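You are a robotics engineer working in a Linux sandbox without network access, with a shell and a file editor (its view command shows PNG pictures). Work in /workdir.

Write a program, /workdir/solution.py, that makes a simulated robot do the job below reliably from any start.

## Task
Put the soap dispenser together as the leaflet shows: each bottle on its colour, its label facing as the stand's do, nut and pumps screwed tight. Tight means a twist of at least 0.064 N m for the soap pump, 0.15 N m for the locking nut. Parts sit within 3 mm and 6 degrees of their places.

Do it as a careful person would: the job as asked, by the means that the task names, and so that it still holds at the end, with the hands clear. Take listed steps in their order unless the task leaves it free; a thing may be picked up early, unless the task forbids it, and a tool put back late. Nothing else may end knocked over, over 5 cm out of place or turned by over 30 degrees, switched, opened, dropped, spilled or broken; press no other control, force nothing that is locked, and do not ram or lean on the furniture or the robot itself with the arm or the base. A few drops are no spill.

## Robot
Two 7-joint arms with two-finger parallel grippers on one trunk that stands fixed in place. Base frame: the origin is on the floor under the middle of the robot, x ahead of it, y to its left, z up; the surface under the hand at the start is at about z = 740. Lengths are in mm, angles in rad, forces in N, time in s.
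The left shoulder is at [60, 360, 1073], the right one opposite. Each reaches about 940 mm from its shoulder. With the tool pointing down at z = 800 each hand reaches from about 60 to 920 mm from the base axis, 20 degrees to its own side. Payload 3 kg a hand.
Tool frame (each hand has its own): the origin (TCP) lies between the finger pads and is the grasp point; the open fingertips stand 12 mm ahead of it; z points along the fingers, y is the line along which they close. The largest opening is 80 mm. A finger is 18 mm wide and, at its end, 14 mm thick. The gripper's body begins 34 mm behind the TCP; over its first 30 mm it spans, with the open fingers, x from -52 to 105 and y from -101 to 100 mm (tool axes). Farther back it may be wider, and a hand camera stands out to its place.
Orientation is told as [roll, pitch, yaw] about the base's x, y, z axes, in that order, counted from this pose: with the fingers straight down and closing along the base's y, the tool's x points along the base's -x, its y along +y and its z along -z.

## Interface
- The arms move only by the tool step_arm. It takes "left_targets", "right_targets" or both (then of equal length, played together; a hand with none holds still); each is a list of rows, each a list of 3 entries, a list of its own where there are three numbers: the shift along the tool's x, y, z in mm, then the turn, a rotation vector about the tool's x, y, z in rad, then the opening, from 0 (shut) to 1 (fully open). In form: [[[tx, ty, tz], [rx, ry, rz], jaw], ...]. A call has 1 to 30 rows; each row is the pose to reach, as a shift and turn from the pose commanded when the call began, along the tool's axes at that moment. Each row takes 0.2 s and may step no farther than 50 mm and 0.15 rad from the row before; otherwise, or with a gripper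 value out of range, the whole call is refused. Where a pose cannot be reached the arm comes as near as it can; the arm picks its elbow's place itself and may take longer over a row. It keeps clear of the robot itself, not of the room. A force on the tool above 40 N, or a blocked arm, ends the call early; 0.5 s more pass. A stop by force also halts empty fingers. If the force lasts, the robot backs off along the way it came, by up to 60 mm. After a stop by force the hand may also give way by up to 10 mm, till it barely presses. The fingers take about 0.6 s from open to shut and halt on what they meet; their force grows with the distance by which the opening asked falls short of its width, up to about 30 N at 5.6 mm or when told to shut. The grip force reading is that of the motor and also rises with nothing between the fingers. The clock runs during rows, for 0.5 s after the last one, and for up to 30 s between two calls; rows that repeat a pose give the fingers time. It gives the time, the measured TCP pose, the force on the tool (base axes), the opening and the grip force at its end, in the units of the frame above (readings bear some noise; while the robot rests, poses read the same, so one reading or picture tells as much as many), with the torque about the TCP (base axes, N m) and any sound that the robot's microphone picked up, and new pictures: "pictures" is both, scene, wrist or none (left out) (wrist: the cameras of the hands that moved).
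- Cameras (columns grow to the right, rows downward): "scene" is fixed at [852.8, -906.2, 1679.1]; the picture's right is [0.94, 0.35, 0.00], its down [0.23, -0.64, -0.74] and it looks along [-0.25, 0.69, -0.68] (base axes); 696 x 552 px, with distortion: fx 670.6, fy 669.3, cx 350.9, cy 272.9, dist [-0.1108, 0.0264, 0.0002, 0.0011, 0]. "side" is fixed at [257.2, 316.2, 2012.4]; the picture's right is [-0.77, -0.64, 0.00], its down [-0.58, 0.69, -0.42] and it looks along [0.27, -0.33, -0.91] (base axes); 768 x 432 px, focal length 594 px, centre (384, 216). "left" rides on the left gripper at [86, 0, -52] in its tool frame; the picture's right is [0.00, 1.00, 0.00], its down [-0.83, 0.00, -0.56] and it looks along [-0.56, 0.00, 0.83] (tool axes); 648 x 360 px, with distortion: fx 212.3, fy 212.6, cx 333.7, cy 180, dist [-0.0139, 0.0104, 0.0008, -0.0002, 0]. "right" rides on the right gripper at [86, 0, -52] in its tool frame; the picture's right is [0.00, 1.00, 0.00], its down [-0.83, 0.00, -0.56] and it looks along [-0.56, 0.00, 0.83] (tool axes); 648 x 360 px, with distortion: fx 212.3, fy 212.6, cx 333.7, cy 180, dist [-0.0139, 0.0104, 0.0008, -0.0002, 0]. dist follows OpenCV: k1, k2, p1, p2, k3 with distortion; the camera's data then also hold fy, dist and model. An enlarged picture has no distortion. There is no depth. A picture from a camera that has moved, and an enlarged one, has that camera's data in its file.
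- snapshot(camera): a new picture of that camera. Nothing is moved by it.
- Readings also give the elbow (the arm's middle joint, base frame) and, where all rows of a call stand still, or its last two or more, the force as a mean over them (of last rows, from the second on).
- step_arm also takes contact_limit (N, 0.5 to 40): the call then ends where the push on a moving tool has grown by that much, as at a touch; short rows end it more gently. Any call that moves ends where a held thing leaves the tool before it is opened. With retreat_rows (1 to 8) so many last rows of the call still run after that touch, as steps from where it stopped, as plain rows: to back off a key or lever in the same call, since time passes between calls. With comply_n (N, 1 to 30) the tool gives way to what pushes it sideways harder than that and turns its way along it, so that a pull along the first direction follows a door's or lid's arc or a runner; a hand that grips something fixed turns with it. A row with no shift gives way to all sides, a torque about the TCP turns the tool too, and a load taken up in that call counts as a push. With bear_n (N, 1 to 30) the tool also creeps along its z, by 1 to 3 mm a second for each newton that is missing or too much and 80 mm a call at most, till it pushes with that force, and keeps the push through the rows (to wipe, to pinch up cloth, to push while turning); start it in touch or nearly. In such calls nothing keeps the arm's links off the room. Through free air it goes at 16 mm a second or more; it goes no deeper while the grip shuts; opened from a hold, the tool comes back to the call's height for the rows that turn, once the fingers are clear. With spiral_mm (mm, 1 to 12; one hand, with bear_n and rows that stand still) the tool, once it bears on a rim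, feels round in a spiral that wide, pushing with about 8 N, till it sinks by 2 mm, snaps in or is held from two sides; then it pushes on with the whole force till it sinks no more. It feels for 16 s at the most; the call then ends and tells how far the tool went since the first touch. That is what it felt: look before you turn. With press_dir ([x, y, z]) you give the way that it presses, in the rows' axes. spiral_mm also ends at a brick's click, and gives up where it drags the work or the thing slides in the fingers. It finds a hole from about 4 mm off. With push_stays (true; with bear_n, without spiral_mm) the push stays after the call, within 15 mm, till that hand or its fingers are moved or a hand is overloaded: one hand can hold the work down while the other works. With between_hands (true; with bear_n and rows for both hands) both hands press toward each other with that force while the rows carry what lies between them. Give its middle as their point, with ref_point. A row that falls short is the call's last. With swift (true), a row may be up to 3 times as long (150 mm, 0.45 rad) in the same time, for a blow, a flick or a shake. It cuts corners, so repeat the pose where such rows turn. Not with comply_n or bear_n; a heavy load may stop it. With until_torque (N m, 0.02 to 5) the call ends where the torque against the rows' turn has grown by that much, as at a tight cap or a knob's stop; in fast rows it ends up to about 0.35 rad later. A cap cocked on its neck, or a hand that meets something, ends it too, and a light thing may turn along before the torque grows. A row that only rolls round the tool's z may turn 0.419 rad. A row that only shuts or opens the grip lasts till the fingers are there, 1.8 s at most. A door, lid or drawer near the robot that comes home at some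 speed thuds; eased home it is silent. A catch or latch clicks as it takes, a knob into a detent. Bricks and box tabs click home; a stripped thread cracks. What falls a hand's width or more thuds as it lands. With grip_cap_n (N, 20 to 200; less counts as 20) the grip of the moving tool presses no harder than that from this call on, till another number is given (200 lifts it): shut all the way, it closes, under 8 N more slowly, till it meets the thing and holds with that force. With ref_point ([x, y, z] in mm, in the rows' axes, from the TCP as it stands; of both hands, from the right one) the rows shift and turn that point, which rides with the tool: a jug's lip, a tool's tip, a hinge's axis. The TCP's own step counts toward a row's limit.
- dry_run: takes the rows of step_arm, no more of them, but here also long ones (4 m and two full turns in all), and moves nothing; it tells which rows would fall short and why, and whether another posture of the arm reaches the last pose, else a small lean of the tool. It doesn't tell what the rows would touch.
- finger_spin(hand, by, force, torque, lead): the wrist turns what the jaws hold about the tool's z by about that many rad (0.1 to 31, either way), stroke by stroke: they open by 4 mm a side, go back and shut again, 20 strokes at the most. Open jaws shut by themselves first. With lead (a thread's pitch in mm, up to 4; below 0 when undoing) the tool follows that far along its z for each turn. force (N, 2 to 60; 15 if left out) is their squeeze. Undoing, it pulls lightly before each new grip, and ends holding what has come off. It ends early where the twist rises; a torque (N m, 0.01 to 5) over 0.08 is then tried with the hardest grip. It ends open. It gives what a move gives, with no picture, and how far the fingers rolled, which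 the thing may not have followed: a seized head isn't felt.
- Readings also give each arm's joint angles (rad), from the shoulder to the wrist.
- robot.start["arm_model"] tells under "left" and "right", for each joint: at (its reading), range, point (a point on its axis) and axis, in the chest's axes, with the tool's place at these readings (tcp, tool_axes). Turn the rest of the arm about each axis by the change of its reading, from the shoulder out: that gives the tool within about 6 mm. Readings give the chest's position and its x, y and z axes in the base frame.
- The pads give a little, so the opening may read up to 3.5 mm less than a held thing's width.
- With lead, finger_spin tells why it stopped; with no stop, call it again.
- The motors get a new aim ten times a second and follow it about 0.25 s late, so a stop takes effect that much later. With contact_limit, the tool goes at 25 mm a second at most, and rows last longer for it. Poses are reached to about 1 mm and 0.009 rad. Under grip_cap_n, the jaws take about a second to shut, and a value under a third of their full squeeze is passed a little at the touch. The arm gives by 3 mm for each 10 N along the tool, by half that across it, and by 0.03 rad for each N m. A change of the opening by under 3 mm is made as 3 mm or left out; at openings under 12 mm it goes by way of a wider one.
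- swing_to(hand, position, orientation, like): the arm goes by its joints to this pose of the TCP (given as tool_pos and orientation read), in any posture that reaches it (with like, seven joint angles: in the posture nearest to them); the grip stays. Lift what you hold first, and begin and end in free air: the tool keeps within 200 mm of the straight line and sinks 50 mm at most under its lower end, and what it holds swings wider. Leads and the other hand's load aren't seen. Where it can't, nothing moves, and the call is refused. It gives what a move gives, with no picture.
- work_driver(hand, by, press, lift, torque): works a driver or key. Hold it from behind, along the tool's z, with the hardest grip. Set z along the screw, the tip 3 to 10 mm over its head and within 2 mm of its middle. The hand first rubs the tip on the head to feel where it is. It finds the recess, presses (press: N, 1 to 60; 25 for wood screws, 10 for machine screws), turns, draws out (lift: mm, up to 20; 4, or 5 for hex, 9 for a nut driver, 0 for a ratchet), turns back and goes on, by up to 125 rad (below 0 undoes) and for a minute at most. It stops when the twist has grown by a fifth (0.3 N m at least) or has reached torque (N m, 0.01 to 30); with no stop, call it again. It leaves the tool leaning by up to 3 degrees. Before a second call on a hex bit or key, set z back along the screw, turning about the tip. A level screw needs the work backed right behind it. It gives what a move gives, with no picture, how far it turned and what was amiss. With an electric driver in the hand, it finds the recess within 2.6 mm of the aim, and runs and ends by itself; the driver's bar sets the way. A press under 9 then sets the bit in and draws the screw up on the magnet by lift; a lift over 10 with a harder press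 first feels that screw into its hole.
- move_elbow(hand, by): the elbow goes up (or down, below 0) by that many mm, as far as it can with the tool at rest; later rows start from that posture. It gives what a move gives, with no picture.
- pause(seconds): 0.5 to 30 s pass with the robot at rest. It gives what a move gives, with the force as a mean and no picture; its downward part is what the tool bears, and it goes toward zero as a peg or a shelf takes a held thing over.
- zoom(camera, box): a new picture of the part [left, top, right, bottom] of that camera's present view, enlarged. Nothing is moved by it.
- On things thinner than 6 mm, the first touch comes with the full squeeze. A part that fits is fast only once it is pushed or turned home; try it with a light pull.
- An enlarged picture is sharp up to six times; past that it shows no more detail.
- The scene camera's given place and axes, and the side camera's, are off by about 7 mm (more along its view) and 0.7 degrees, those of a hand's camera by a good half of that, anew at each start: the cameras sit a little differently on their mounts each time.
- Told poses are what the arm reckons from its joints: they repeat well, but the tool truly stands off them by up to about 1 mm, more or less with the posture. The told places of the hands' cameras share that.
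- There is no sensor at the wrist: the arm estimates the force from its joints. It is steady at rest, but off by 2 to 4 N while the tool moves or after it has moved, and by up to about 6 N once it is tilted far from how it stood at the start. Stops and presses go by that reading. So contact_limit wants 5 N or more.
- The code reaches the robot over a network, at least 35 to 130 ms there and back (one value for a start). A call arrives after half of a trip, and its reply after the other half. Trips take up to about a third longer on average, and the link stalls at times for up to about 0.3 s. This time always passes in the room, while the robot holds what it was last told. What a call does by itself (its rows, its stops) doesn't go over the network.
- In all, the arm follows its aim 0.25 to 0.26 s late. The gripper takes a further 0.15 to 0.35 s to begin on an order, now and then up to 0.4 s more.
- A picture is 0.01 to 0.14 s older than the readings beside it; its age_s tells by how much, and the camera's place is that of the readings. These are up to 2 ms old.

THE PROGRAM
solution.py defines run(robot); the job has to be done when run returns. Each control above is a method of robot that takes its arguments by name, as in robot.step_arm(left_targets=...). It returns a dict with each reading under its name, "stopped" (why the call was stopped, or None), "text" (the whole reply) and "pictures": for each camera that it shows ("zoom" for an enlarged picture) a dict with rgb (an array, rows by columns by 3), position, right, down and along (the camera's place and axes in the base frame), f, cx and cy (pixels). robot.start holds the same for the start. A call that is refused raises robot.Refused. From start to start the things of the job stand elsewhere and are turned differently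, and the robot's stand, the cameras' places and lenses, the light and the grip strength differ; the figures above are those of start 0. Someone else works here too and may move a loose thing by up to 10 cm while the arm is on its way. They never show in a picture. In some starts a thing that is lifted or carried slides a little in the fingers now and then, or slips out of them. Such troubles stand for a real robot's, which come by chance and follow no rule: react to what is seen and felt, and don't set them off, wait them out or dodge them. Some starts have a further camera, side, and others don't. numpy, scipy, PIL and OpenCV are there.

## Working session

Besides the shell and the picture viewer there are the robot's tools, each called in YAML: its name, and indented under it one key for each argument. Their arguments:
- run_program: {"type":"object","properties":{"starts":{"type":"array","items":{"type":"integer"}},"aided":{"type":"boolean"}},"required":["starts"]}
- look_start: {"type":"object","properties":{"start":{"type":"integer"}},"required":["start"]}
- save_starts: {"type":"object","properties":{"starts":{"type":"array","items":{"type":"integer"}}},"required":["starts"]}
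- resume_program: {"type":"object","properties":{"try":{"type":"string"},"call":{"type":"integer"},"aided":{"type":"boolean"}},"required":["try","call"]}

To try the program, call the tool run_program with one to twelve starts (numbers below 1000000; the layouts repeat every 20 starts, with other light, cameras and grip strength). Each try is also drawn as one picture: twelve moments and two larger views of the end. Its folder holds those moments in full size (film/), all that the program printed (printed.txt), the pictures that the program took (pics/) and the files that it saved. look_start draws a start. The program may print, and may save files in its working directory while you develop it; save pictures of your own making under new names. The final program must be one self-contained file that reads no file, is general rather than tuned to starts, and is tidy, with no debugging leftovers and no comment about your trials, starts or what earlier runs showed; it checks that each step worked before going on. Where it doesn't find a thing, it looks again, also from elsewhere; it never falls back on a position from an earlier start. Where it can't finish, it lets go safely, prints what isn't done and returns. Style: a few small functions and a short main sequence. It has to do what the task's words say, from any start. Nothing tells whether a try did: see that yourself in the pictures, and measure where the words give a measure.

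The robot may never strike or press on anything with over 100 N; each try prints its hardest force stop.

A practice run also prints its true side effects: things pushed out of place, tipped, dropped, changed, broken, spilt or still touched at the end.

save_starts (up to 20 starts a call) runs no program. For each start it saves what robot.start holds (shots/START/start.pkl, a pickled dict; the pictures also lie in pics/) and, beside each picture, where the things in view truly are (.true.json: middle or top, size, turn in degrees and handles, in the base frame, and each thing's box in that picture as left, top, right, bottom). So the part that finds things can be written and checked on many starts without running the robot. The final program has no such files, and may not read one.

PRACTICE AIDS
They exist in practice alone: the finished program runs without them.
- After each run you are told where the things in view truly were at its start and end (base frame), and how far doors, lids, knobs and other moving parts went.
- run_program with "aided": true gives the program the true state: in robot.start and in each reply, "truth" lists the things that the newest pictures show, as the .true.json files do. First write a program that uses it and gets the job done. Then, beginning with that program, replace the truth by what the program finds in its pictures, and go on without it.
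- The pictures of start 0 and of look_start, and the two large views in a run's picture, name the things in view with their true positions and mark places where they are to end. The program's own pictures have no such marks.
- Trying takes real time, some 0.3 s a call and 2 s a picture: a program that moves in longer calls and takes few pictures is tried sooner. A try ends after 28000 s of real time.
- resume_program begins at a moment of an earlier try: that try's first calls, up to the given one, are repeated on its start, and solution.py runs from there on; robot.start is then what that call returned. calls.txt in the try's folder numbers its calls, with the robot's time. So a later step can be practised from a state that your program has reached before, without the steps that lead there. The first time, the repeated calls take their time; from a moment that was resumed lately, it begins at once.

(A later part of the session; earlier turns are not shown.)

```bash
cd /workdir && ls && cat src/a_geometry.py src/b_parts.py
```

```text
cal.pkl
data.py
ex_lib.py
found.pkl
m1.py
m2.py
m3.py
m4.py
measure.py
mont.py
off.py
pics
runs
shots
solution.py
src
start0
t1.py
t2.py
t3.py
t4.py
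t5.py
t6.py
t7.py
t8.py
v
v18.pkl
"""Assemble the soap dispenser: bottles, locking bar, nut, pumps. Lengths in mm, angles in rad."""
import itertools
from dataclasses import dataclass, field
from functools import cached_property

import cv2
import numpy as np
from scipy import ndimage
from scipy.spatial.transform import Rotation

# ---------------------------------------------------------------- geometry

X, Y, Z = np.eye(3)
QUARTER = np.pi / 2


def pose(at=(0, 0, 0), turn=(0, 0, 0)):
    """4x4 poses from positions and rotation vectors; both may be batches."""
    at, turn = np.broadcast_arrays(np.array(at, float), np.array(turn, float))
    T = np.zeros(at.shape[:-1] + (4, 4))
    T[..., :3, :3] = Rotation.from_rotvec(turn.reshape(-1, 3).copy()).as_matrix().reshape(at.shape + (3,))
    T[..., :3, 3], T[..., 3, 3] = at, 1
    return T


def spun(axis, angle):
    return pose(turn=np.multiply.outer(angle, axis))


def inverse(T):
    return np.linalg.inv(T)


def turn_of(R):
    return Rotation.from_matrix(R[..., :3, :3]).as_rotvec()


def carry(T, points):
    return points @ np.swapaxes(T[..., :3, :3], -1, -2) + T[..., None, :3, 3]


def point(T, local):
    return T[..., :3, :3] @ np.array(local, float) + T[..., :3, 3]


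def nudged(T, step, pivot=(0, 0, 0)):
    """T shifted and turned (base axes) about a point of its own."""
    middle = point(T, pivot)
    return pose(middle + step[..., :3], step[..., 3:]) @ pose(-middle) @ T


def wrapped(angle):
    return (angle + np.pi) % (2 * np.pi) - np.pi


def length(v):
    return np.linalg.norm(v, axis=-1)


def unit(v):
    return v / np.maximum(length(v), 1e-9)[..., None]


def block(a, b, z0, z1, x=0, y=0, r=0):
    """An upright prism of half widths a and b, its upright edges rounded by r."""
    return x, y, z0, z1, a, b, r


def rod(r, z0, z1, x=0, y=0):
    return block(r, r, z0, z1, x, y, r)


def distance(points, bodies):
    """Signed distance from points to the nearest of the bodies, each a pose and its prisms."""
    best = np.full(points.shape[:-1], 1e3, np.float32)
    for T, prisms in bodies:
        px, py, pz = np.moveaxis(((points - T[:3, 3]) @ T[:3, :3]).astype(np.float32), -1, 0).copy()
        for x, y, z0, z1, a, b, r in prisms:
            u, v = abs(px - x) - (a - r), abs(py - y) - (b - r)
            side = np.sqrt(u.clip(0) ** 2 + v.clip(0) ** 2) + np.maximum(u, v).clip(None, 0) - r
            end = np.maximum(z0 - pz, pz - z1)
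            gap = np.sqrt(side.clip(0) ** 2 + end.clip(0) ** 2) + np.maximum(side, end).clip(None, 0)
            best = np.minimum(best, gap)
    return best


def first_hit(origin, rays, bodies, grow=-0.7):
    """How many ray lengths from the origin each ray meets one of the bodies."""
    best = np.full(len(rays), np.inf, np.float32)
    for T, prisms in bodies:
        x, y, z0, z1, a, b, r = np.float32(prisms).T[..., None]
        ox, oy, oz = np.float32((origin - T[:3, 3]) @ T[:3, :3])
        dx, dy, dz = np.float32(T[:3, :3].T @ rays.T + 1e-7)
        near, far, inset = 0, np.inf, 0.3 * r * (r < a) - grow
        for start, way, half in ((x - ox, dx, a - inset), (y - oy, dy, b - inset), ((z0 + z1) / 2 - oz, dz, (z1 - z0) / 2 + grow)):
            middle, reach = start / way, half / abs(way)
            near, far = np.maximum(near, middle - reach), np.minimum(far, middle + reach)
        flat = dx ** 2 + dy ** 2
        middle = ((x - ox) * dx + (y - oy) * dy) / flat
        square = (np.where(r < a, a + b, r + grow) ** 2 - ((x - ox) * dy - (y - oy) * dx) ** 2 / flat) / flat
        reach = np.sqrt(np.maximum(square, 0))
        near, far = np.maximum(near, middle - reach), np.minimum(far, middle + reach)
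        best = np.minimum(best, np.where((near < far) & (near > 0), near, np.inf).min(0))
    return best


# ---------------------------------------------------------------- the parts' drawings

def outline(*prisms, step=6):
    """Points round the ends of prisms, and the tangents there."""
    points, tangents = [], []
    for x, y, z0, z1, a, b, r in prisms:
        if r == a:
            angle = np.linspace(0, 2 * np.pi, max(6, int(6.3 * r / step)), endpoint=False)
            along = np.c_[-np.sin(angle), np.cos(angle), 0 * angle]
            ring = r * np.cross(along, Z)
        else:
            sides = [(s * way + side * out, way) for way, half, out in ((X, a - r, b * Y), (Y, b - r, a * X))
                     for side in (-1, 1) for s in np.linspace(-half, half, min(int(2 * half / step), 20) + 3)[1:-1]]
            ring, along = map(np.array, zip(*sides))
        for z in {z0, z1}:
            points.append(ring + (x, y, z))
            tangents.append(along)
    return np.vstack(points), np.vstack(tangents)


def grid(*axes):
    return np.stack(np.meshgrid(*axes, indexing="ij"), -1).reshape(-1, len(axes)).astype(float)


def attitudes(yaws, tilts=0, rolls=0):
    """All combinations of these angles (degrees) as poses."""
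    return pose(turn=Rotation.from_euler("ZYZ", grid(yaws, tilts, rolls), degrees=True).as_rotvec())


@dataclass
class Mark:
    """What tells apart the attitudes in which a part has the same outline."""
    facing: np.ndarray
    points: np.ndarray
    around: np.ndarray
    paler: float            # the logarithm of how much paler than their surroundings the points are
    turns: np.ndarray


@dataclass(eq=False)
class Shape:
    solids: list            # prisms that fill it
    edges: list             # prisms whose edges show; those of no height are lines on it
    middle: tuple           # a point that has the first of its looks
    looks: dict             # points of it by what they look like
    rests: np.ndarray       # attitudes in which it may be found
    flat: bool = False      # whether it only ever turns about the vertical
    shading: float = 1.0    # how much brightness counts beside colour at its edges
    mark: Mark = None

    def __post_init__(self):
        self.rims = outline(*self.edges, step=2.5)

    def contour(self, eye):
        """Edge points and their tangents as seen from the eye, all in the part's frame."""
        points, tangents = [self.rims[0]], [self.rims[1]]
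        for x, y, z0, z1, a, b, r in self.edges:
            heights = np.outer(np.linspace(z0, z1, min(int(z1 - z0) // 2, 20) + 2)[1:-1], Z)
            corners = np.array([(x + i * (a - r), y + j * (b - r), 0) for i in (-1, 1) for j in (-1, 1)])
            bearing = np.cross(corners.mean(0) - eye, unit((corners - eye) * (1, 1, 0)))[:, 2]
            for side, corner in ((1, corners[bearing.argmax()]), (-1, corners[bearing.argmin()])):
                points.append(corner + side * r * unit(np.cross(Z, corner - eye)) + heights)
                tangents.append(0 * heights + Z)
        return np.vstack(points), np.vstack(tangents)


HUES = {"yellow": (34, 55, 0.45), "blue": (185, 215, 0.3), "green": (68, 115, 0.25)}
PLACES = (62, 0, -62)
ROUND = np.arange(0, 360, 15)

POSTS = [rod(6, 10, 111.4, y=118), rod(6, 10, 111.4, y=-118), rod(3, 111.4, 125, y=-118)]
GROUND = [block(400, 640, -300, -10.6, -55), block(150, 290, -11, 0, -30)]
RACK = [block(95, 18, 0, 78, -5, -215)]
FRAME = [block(40, 135, 0, 10), rod(3, 111, 120, y=118), *POSTS, *(block(2, 88, 10, 30, x) for x in (-24, 24)),
         *(block(24, 2, 10, 30, y=y + wall) for y in PLACES for wall in (-24, 24))]
STAND = Shape(
    solids=GROUND + RACK + FRAME,
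    edges=[block(40, 135, 10, 10), *POSTS, *(rod(15, 11, 11, y=y) for y in PLACES),
           block(95, 18, 78, 78, -5, -215), *(rod(3.6, 78, 78, x, -215) for x in (-75, -5, 65))],
    middle=(0, 0, 11), rests=attitudes(np.arange(-60, 61, 5)), flat=True,
    looks={"paint": grid((0, 6, 11), np.add.outer(PLACES, (-8, 0, 8)).ravel(), 11),
           "plain": grid((-10, 5, 20), (-104, -84, -40, -22, 22, 40, 84, 104), 11),
           "wood": grid(np.arange(-90, 90, 17), (-226, -204), 78)})
LEAFLET = Shape(
    solids=[block(3, 211, 0, 308, 2)], edges=[block(0.5, 210, 0, 306)],
    middle=(0, 0, 15), rests=attitudes(np.arange(-15, 16, 3), 30), flat=True,
    looks={"paper": np.r_[grid(0, np.arange(-200, 201, 40), 14), grid(0, (-203, 203), np.arange(20, 120, 12))],
           "plain": np.r_[grid(-9, np.arange(-200, 201, 40), 0), grid(0, (-220, 220), np.arange(5, 50, 5))]})
BAR_TOP = [block(25.6, 132, 15, 15), *(rod(13, 15, 15, y=y) for y in PLACES)]
BAR = Shape(
    solids=[block(26, 132, 0, 15)], edges=[*BAR_TOP, *(rod(4, 15, 15, y=y) for y in (-118, 118))],
    middle=(13, 0, 15), rests=attitudes(np.arange(0, 180, 5)), flat=True, looks={"edge": outline(*BAR_TOP, step=14)[0]})
NECK = rod(11, 103, 121)
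LABEL = Mark(-X, grid(-21, (-12, -4, 4, 12), np.arange(32, 76, 8)), grid(-21, (-12, -4, 4, 12), (8, 16, 86, 92)), 0.8,
             attitudes(ROUND[::6]))
BOTTLES = {colour: Shape(
    solids=[block(21, 21, 0, 99, r=3), rod(14, 99, 103), NECK], edges=[block(21, 21, 0.5, 98, r=3), NECK, rod(8, 121, 121)],
    middle=(0, 0, 50), rests=attitudes(ROUND, (0, 90)), shading=0.6, mark=LABEL,
    looks={colour: np.r_[grid((-17, 17), (-17, 17), np.arange(5, 96, 15)), grid((-5, 5), (-5, 5), (10, 90, 116))]})
    for colour in HUES}
BORE = Mark(-Z, outline(rod(1.5, 0, 0))[0], outline(rod(5, 0, 0), step=3)[0], -0.25, np.array([pose(), pose(15 * Z, np.pi * X)]))
NUT = Shape(
    solids=[rod(12.2, 0, 15), rod(7, 15, 17)], edges=[rod(12.2, 0, 15)], middle=(0, 0, 7.5), shading=0.15, mark=BORE,
    rests=np.r_[attitudes(0), attitudes(ROUND[::4], 40), attitudes(ROUND[:12:2], 90)],
    looks={"brass": outline(rod(9, 3, 12))[0]})
PUMP_SOLIDS = [rod(2.5, 0, 75), rod(15, 75, 94.3), rod(3.8, 94.3, 106.4), rod(10.4, 106.4, 116), block(6, 3.5, 109, 114, -16)]
PUMP = Shape(
    solids=PUMP_SOLIDS, edges=PUMP_SOLIDS[:-1], middle=(0, 0, 85), rests=attitudes(ROUND, (10, 90)),
    looks={"dark": outline(rod(12, 78, 92), rod(8, 109, 113), step=9)[0], "streak": grid(0, 0, np.arange(64, 0, -4))})
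NOZZLE = Shape(solids=PUMP_SOLIDS, edges=PUMP_SOLIDS[-1:], middle=(0, 0, 111), rests=attitudes(np.arange(0, 360, 6)), looks={})

HAND = [block(20, 101, -108, -34), block(11, 15, -80, -45, -41), block(14, 12, -82, -48, 94), block(35, 12, -125, -66, 55),
        rod(44, -280, -107), block(24, 101, -150, -100)]


def fingers(opening):
    return [block(a, b, z0, z1, y=side * (opening / 2 + y)) for side in (-1, 1)
            for a, b, z0, z1, y in ((9, 7, -6, 12, 7), (9.5, 6, -16, -4, 13), (10.5, 9, -34, -15, 16))]
```

```bash
cd /workdir && cat src/c_vision.py
```

```text
# ---------------------------------------------------------------- seeing

def ramp(value, no, yes):
    return np.clip(2 * (value - no) / (yes - no) - 1, -1, 1)


def disc(size):
    return cv2.getStructuringElement(cv2.MORPH_ELLIPSE, (size, size))


def blot(grey):
    """How much darker a patch is than what lies round it on all sides."""
    grey = cv2.morphologyEx(np.minimum(grey, -0.4), cv2.MORPH_OPEN, disc(5))
    lines = np.ones((1, 61)), np.ones((61, 1)), np.eye(43), np.eye(43)[::-1]
    return np.sort([cv2.morphologyEx(grey, cv2.MORPH_CLOSE, np.uint8(line)) for line in lines], 0)[:2].mean(0) - grey


class View:
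    """An enlarged picture from a hand's camera."""

    def __init__(self, picture, arm, wide):
        self.rgb, self.arm, self.hand, self.wide = picture["rgb"], arm, arm.bodies(), wide
        self.f, self.centre = picture["f"], np.array([picture["cx"], picture["cy"]]) - 0.5
        self.told = pose(picture["position"], turn_of(np.c_[picture["right"], picture["down"], picture["along"]]))

    @property
    def T(self):
        return self.told @ self.arm.mount

    def project(self, local):
        return self.f * local[..., :2] / np.maximum(local[..., 2:], 1) + self.centre

    def shows(self, pixels):
        inside = (pixels > 1) & (pixels < np.array(self.rgb.shape[1::-1]) - 2)
        return inside[..., 0] & inside[..., 1]

    def sees(self, points, bodies):
        eye = self.T[:3, 3]
        seen = self.shows(self.project(carry(inverse(self.T), points)))
        if seen.any():
            seen[seen] = first_hit(eye, points[seen] - eye, [*bodies, *self.hand]) > 1
        return seen

    def colours(self, points, bodies):
        pixels = self.project(carry(inverse(self.T), points[self.sees(points, bodies)]))
        return self.rgb[tuple(np.round(pixels).astype(int).T[::-1])].astype(float)

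    @cached_property
    def likeness(self):
        """For each look, how much each pixel has it, from -1 to 1. The pale table top serves as white."""
        rgb = cv2.GaussianBlur(self.rgb.astype(np.float32), (0, 0), 0.8) + 1
        palest = rgb.min(2)
        low, high = np.percentile(palest, (65, 92))
        rgb /= np.median(rgb[(palest >= low) & (palest <= high)], axis=0)
        hue, strength, value = cv2.split(cv2.cvtColor(rgb, cv2.COLOR_RGB2HSV))
        grey = np.log(rgb.mean(2))

        def tinted(first, last, least):
            return np.minimum(ramp(np.minimum(hue - first, last - hue), -3, 3), ramp(strength, least - 0.08, least + 0.08))

        looks = {colour: tinted(*bounds) for colour, bounds in HUES.items()}
        streak = np.minimum(ramp(cv2.morphologyEx(grey, cv2.MORPH_TOPHAT, disc(9)), 0.03, 0.2), ramp(strength, 0.36, 0.26))
        looks.update(
            paint=np.max(list(looks.values()), 0), wood=tinted(20, 40, 0.35), plain=ramp(strength, 0.25, 0.08),
            brass=cv2.morphologyEx(tinted(33, 55, 0.35), cv2.MORPH_CLOSE, disc(7)),
            paper=np.minimum(tinted(10, 50, 0.16), ramp(strength, 0.5, 0.4)),
            dark=np.minimum(ramp(blot(grey), 0, 0.45), ramp(strength, 0.55, 0.4)),
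            streak=cv2.dilate(np.minimum(streak, ramp(value, 0.3, 0.6)), disc(3)),
            edge=ramp(cv2.morphologyEx(grey, cv2.MORPH_GRADIENT, disc(5)), 0.05, 0.3))
        return {look: cv2.GaussianBlur(image, (0, 0), 1).astype(np.float16) for look, image in looks.items()}

    def depths(self, bodies):
        """The depth of the known bodies at every fourth pixel; what lies beyond them all is left out."""
        rows, columns = (np.arange(2, size, 4) for size in self.rgb.shape[:2])
        rays = (grid(columns, rows, self.f) - (*self.centre, 0)) / self.f @ self.T[:3, :3].T
        depths = first_hit(self.T[:3, 3], rays, [*bodies, *self.hand], 0.5).reshape(len(columns), -1).T
        return np.nan_to_num(depths, posinf=0) if bodies else depths

    def edges_near(self, pixels, across, spread, shading):
        """How far across each contour point an edge lies, and how sure that is."""
        stride = max(0.5, spread / 4)
        steps = stride * np.arange(-14, 15)
        (left, top), (right, bottom) = np.maximum(0, [pixels.min(0) - 18 * stride, pixels.max(0) + 18 * stride]).astype(int)
        image = cv2.GaussianBlur(np.sqrt(np.float32(self.rgb[top:bottom, left:right])), (0, 0), max(0.7, stride))
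        lines = pixels[:, None] - (left, top) + steps[:, None] * across[:, None]
        beside = (1 + stride) * across[:, None, ::-1] * (1, -1)
        profile = sum(cv2.remap(image, np.float32(lines + k * beside), None, cv2.INTER_LINEAR, None, cv2.BORDER_REPLICATE)
                      for k in (-1, 0, 1)) / 3
        change = profile[:, 4:] - profile[:, :-4]
        grey = change.mean(2, keepdims=True)
        energy = length(2 * (change - grey) + shading * grey) ** 2
        peak = (energy[:, 1:-1] >= energy[:, 2:]) & (energy[:, 1:-1] > energy[:, :-2])
        strength = peak * (energy / (energy + 4))[:, 1:-1] * np.exp(-0.5 * (steps[3:-3] / spread) ** 2)
        total = strength.sum(1)
        return strength @ steps[3:-3] / (total + 1e-9), total / (total + 0.15)


def align(shape, views, placed, slack, spreads, others=()):
    """Least-squares values, each within about its slack, that lay the shape's edges on the pictures' edges.

    placed(values, view) gives the poses of the shape and the camera. Also tells the share of edges that show.
    """
    values, share = np.zeros(len(slack)), 0
    for spread in spreads:
        normal, pull, found = np.diag(1 / np.square(slack)), -values / np.square(slack), []
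        for view in views:
            T, camera = np.broadcast_arrays(*placed(values + 1e-4 * np.eye(len(slack) + 1)[:, 1:], view))
            relative, eye = inverse(camera) @ T, camera[0, :3, 3]
            points, tangents = shape.contour(point(inverse(T[0]), eye))
            seen = view.sees(carry(view.T @ relative[0], points), [(view.T @ relative[0], shape.solids), *others])
            if seen.sum() < 8:
                continue
            local = carry(relative, points[seen])
            pixels = view.project(local)
            across = unit(view.project(local[0] + 0.1 * tangents[seen] @ relative[0, :3, :3].T) - pixels[0])[:, ::-1] * (1, -1)
            sigma = max(1.0, spread * view.f / np.median(local[0, :, 2]))
            offset, sure = view.edges_near(pixels[0], across, sigma, shape.shading)
            slope = ((pixels[1:] - pixels[0]) * across).sum(2) / 1e-4
            normal += slope * sure @ slope.T / sigma ** 2
            pull += slope * sure @ offset / sigma ** 2
            found.extend(sure)
        values += np.linalg.solve(normal, pull)
        share = sum(found) / (len(found) + 10)
    return values, share


def calibrate(stand, views, arms):
    """Fit the stand's place and each camera's place on its mount to all pictures at once."""
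    def mount(values, arm):
        own = values[..., 6 * arms.index(arm) + 6:]
        return arm.mount @ pose(own[..., :3], own[..., 3:6])

    def placed(values, view):
        return nudged(stand, values[..., :6]), view.told @ mount(values, view.arm)

    slack = [5, 5, 0.02, 1e-5, 1e-5, 0.03] + [3, 3, 5, 0.01, 0.01, 0.01] * len(arms)
    values, share = align(STAND, views, placed, slack, np.geomspace(12, 0.4, 24))
    for arm in arms:
        arm.mount = mount(values, arm)
    return nudged(stand, values[:6]), share


def fit(shape, T, views, others, slack=(5, 5, 5, 0.2, 0.2, 0.2), spreads=(3, 2, 2, 1.4, 1, 0.7, 0.5, 0.4)):
    """The pose near T that suits the pictures best, and the share of the edges that show there."""
    views = [view for view in views if view.sees(carry(T, shape.rims[0]), []).any()]
    values, share = align(shape, views, lambda step, view: (nudged(T, step, shape.middle), view.T), slack, spreads, others)
    return nudged(T, values, shape.middle), share


def by_mark(shape, T, views, others):
    """Of the poses with the same outline, the one whose mark shows best, and by how much it beats the next."""
    mark, sign, scores = shape.mark, np.sign(shape.mark.paler), []
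    for turned in T @ mark.turns:
        total, count = 0, 0.3
        for view in views:
            squarely = unit(point(inverse(turned), view.T[:3, 3]) - mark.points.mean(0)) @ mark.facing
            if squarely > 0.2:
                samples = [view.colours(carry(turned, points), others) for points in (mark.points, mark.around)]
                if len(samples[0]) > 0.4 * len(mark.points) and len(samples[1]) > 2:
                    inner, outer = (np.log(sign * (sign * rgb).min(1) + 8).mean() for rgb in samples)
                    weight = squarely * (0.3 if view.wide else 1)
                    total, count = total + weight * ramp(inner - outer, 0, mark.paler), count + weight
        scores.append(total / count)
    return T @ mark.turns[np.argmax(scores)], np.diff(np.sort(scores))[-1]


def by_nozzle(T, views, others):
    """A pump's pose, spun to where the edges of its nozzle show best."""
    views = [view for view in views if view.sees(carry(T, outline(rod(18, 111, 111))[0]), others).any()]
    shares = np.array([fit(NOZZLE, turned, views, others, [1e-3] * 6, [0.6])[1] for turned in T @ NOZZLE.rests])
    best = NOZZLE.rests[shares.argmax()]
    offsets = turn_of(inverse(best) @ NOZZLE.rests)[:, 2]
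    return T @ best @ spun(Z, np.average(offsets, weights=(abs(offsets) < 0.25) * (shares ** 8 + 1e-12)))


def orient(shape, T, views, others):
    if shape is PUMP:
        return by_nozzle(T, views, others), 1
    return by_mark(shape, T, views, others) if shape.mark else (T, 1)


class Evidence:
    """What several views say about the look of points that no known body hides."""

    def __init__(self, views, bodies):
        self.bodies = bodies
        self.sights = [(view, inverse(view.T), view.depths(bodies)) for view in views if view.wide]

    def at(self, look, points):
        total, count, listed = 0, 0, points.reshape(-1, 3)
        for view, T, depths in self.sights:
            local = carry(T, listed)
            pixels = view.project(local)
            seen = view.shows(pixels)
            column, row = (pixels.T * seen + 0.5).astype(int)
            seen &= local[:, 2] < depths[row // 4, column // 4]
            total, count = total + seen * view.likeness[look][row, column].astype(np.float32), count + seen
        total[count == 0] = -3 * (distance(listed[count == 0], self.bodies) < 0)
        return (total / (count + 1.5)).reshape(points.shape[:-1])

    def of(self, shape, T):
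        return np.mean([self.at(look, carry(T, points)).mean(-1) for look, points in shape.looks.items()], 0)


def apart(points, scores, gap, count):
    """Indices of the best points, none within gap of a better one."""
    order, chosen = np.argsort(-scores)[:20000], []
    while len(order) and len(chosen) < count:
        chosen.append(order[0])
        order = order[length(points[order] - points[order[0]]) > gap]
    return chosen


def guesses(shape, evidence, spots, count=4):
    """The likeliest distinct poses of a shape whose middle is at one of the spots, by random hill climbing."""
    random = np.random.default_rng(0)
    spots = spots[apart(spots, evidence.at(next(iter(shape.looks)), spots), 7, 400 if shape.flat else 120)]
    T = (pose(spots)[:, None] @ shape.rests @ pose(np.negative(shape.middle))).reshape(-1, 4, 4)
    ends = np.vstack(list(shape.looks.values()))[[0, -1]]
    turn = 1 / length(ends - shape.middle).max()
    scale = np.array([1, 1, 0, 0, 0, turn] if shape.flat else [1, 1, 1, 1.5 * turn, 1.5 * turn, 1.5 * turn])
    score = evidence.of(shape, T)
    for keep, stride in ((60, 6), (30, 4), (16, 2.5), (8, 1.5), (count, 0.8)):
        T = T[apart(carry(T, ends).reshape(-1, 6), score, 22, keep)]
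        for _ in range(5):
            steps = random.normal(0, stride, (len(T), 16, 6)) * scale * np.linspace(0, 1, 16)[:, None]
            trials = nudged(T[:, None], steps, shape.middle)
            scores = evidence.of(shape, trials)
            T, score = trials[range(len(T)), scores.argmax(1)], scores.max(1)
    return T[np.argsort(-score)]


def find(shape, views, spots, others):
    """The best pose of a shape among the spots, and a score from -1 to 1."""
    evidence = Evidence(views, others)
    slack = (5, 5, 1, 0.003, 0.003, 0.1) if shape.flat else (3, 3, 3, 0.3, 0.3, 0.3)

    def rated(T):
        T, share = fit(shape, T, views, others, slack)
        return (evidence.of(shape, T) + 2 * share - 1) / 2, T

    score, T = max(map(rated, guesses(shape, evidence, spots)), key=lambda found: found[0])
    if shape is NUT:
        rests = pose(point(T, NUT.middle)) @ NUT.rests @ pose(np.negative(NUT.middle))
        score, T = max(map(rated, rests), key=lambda found: found[0])
    return T, score
```

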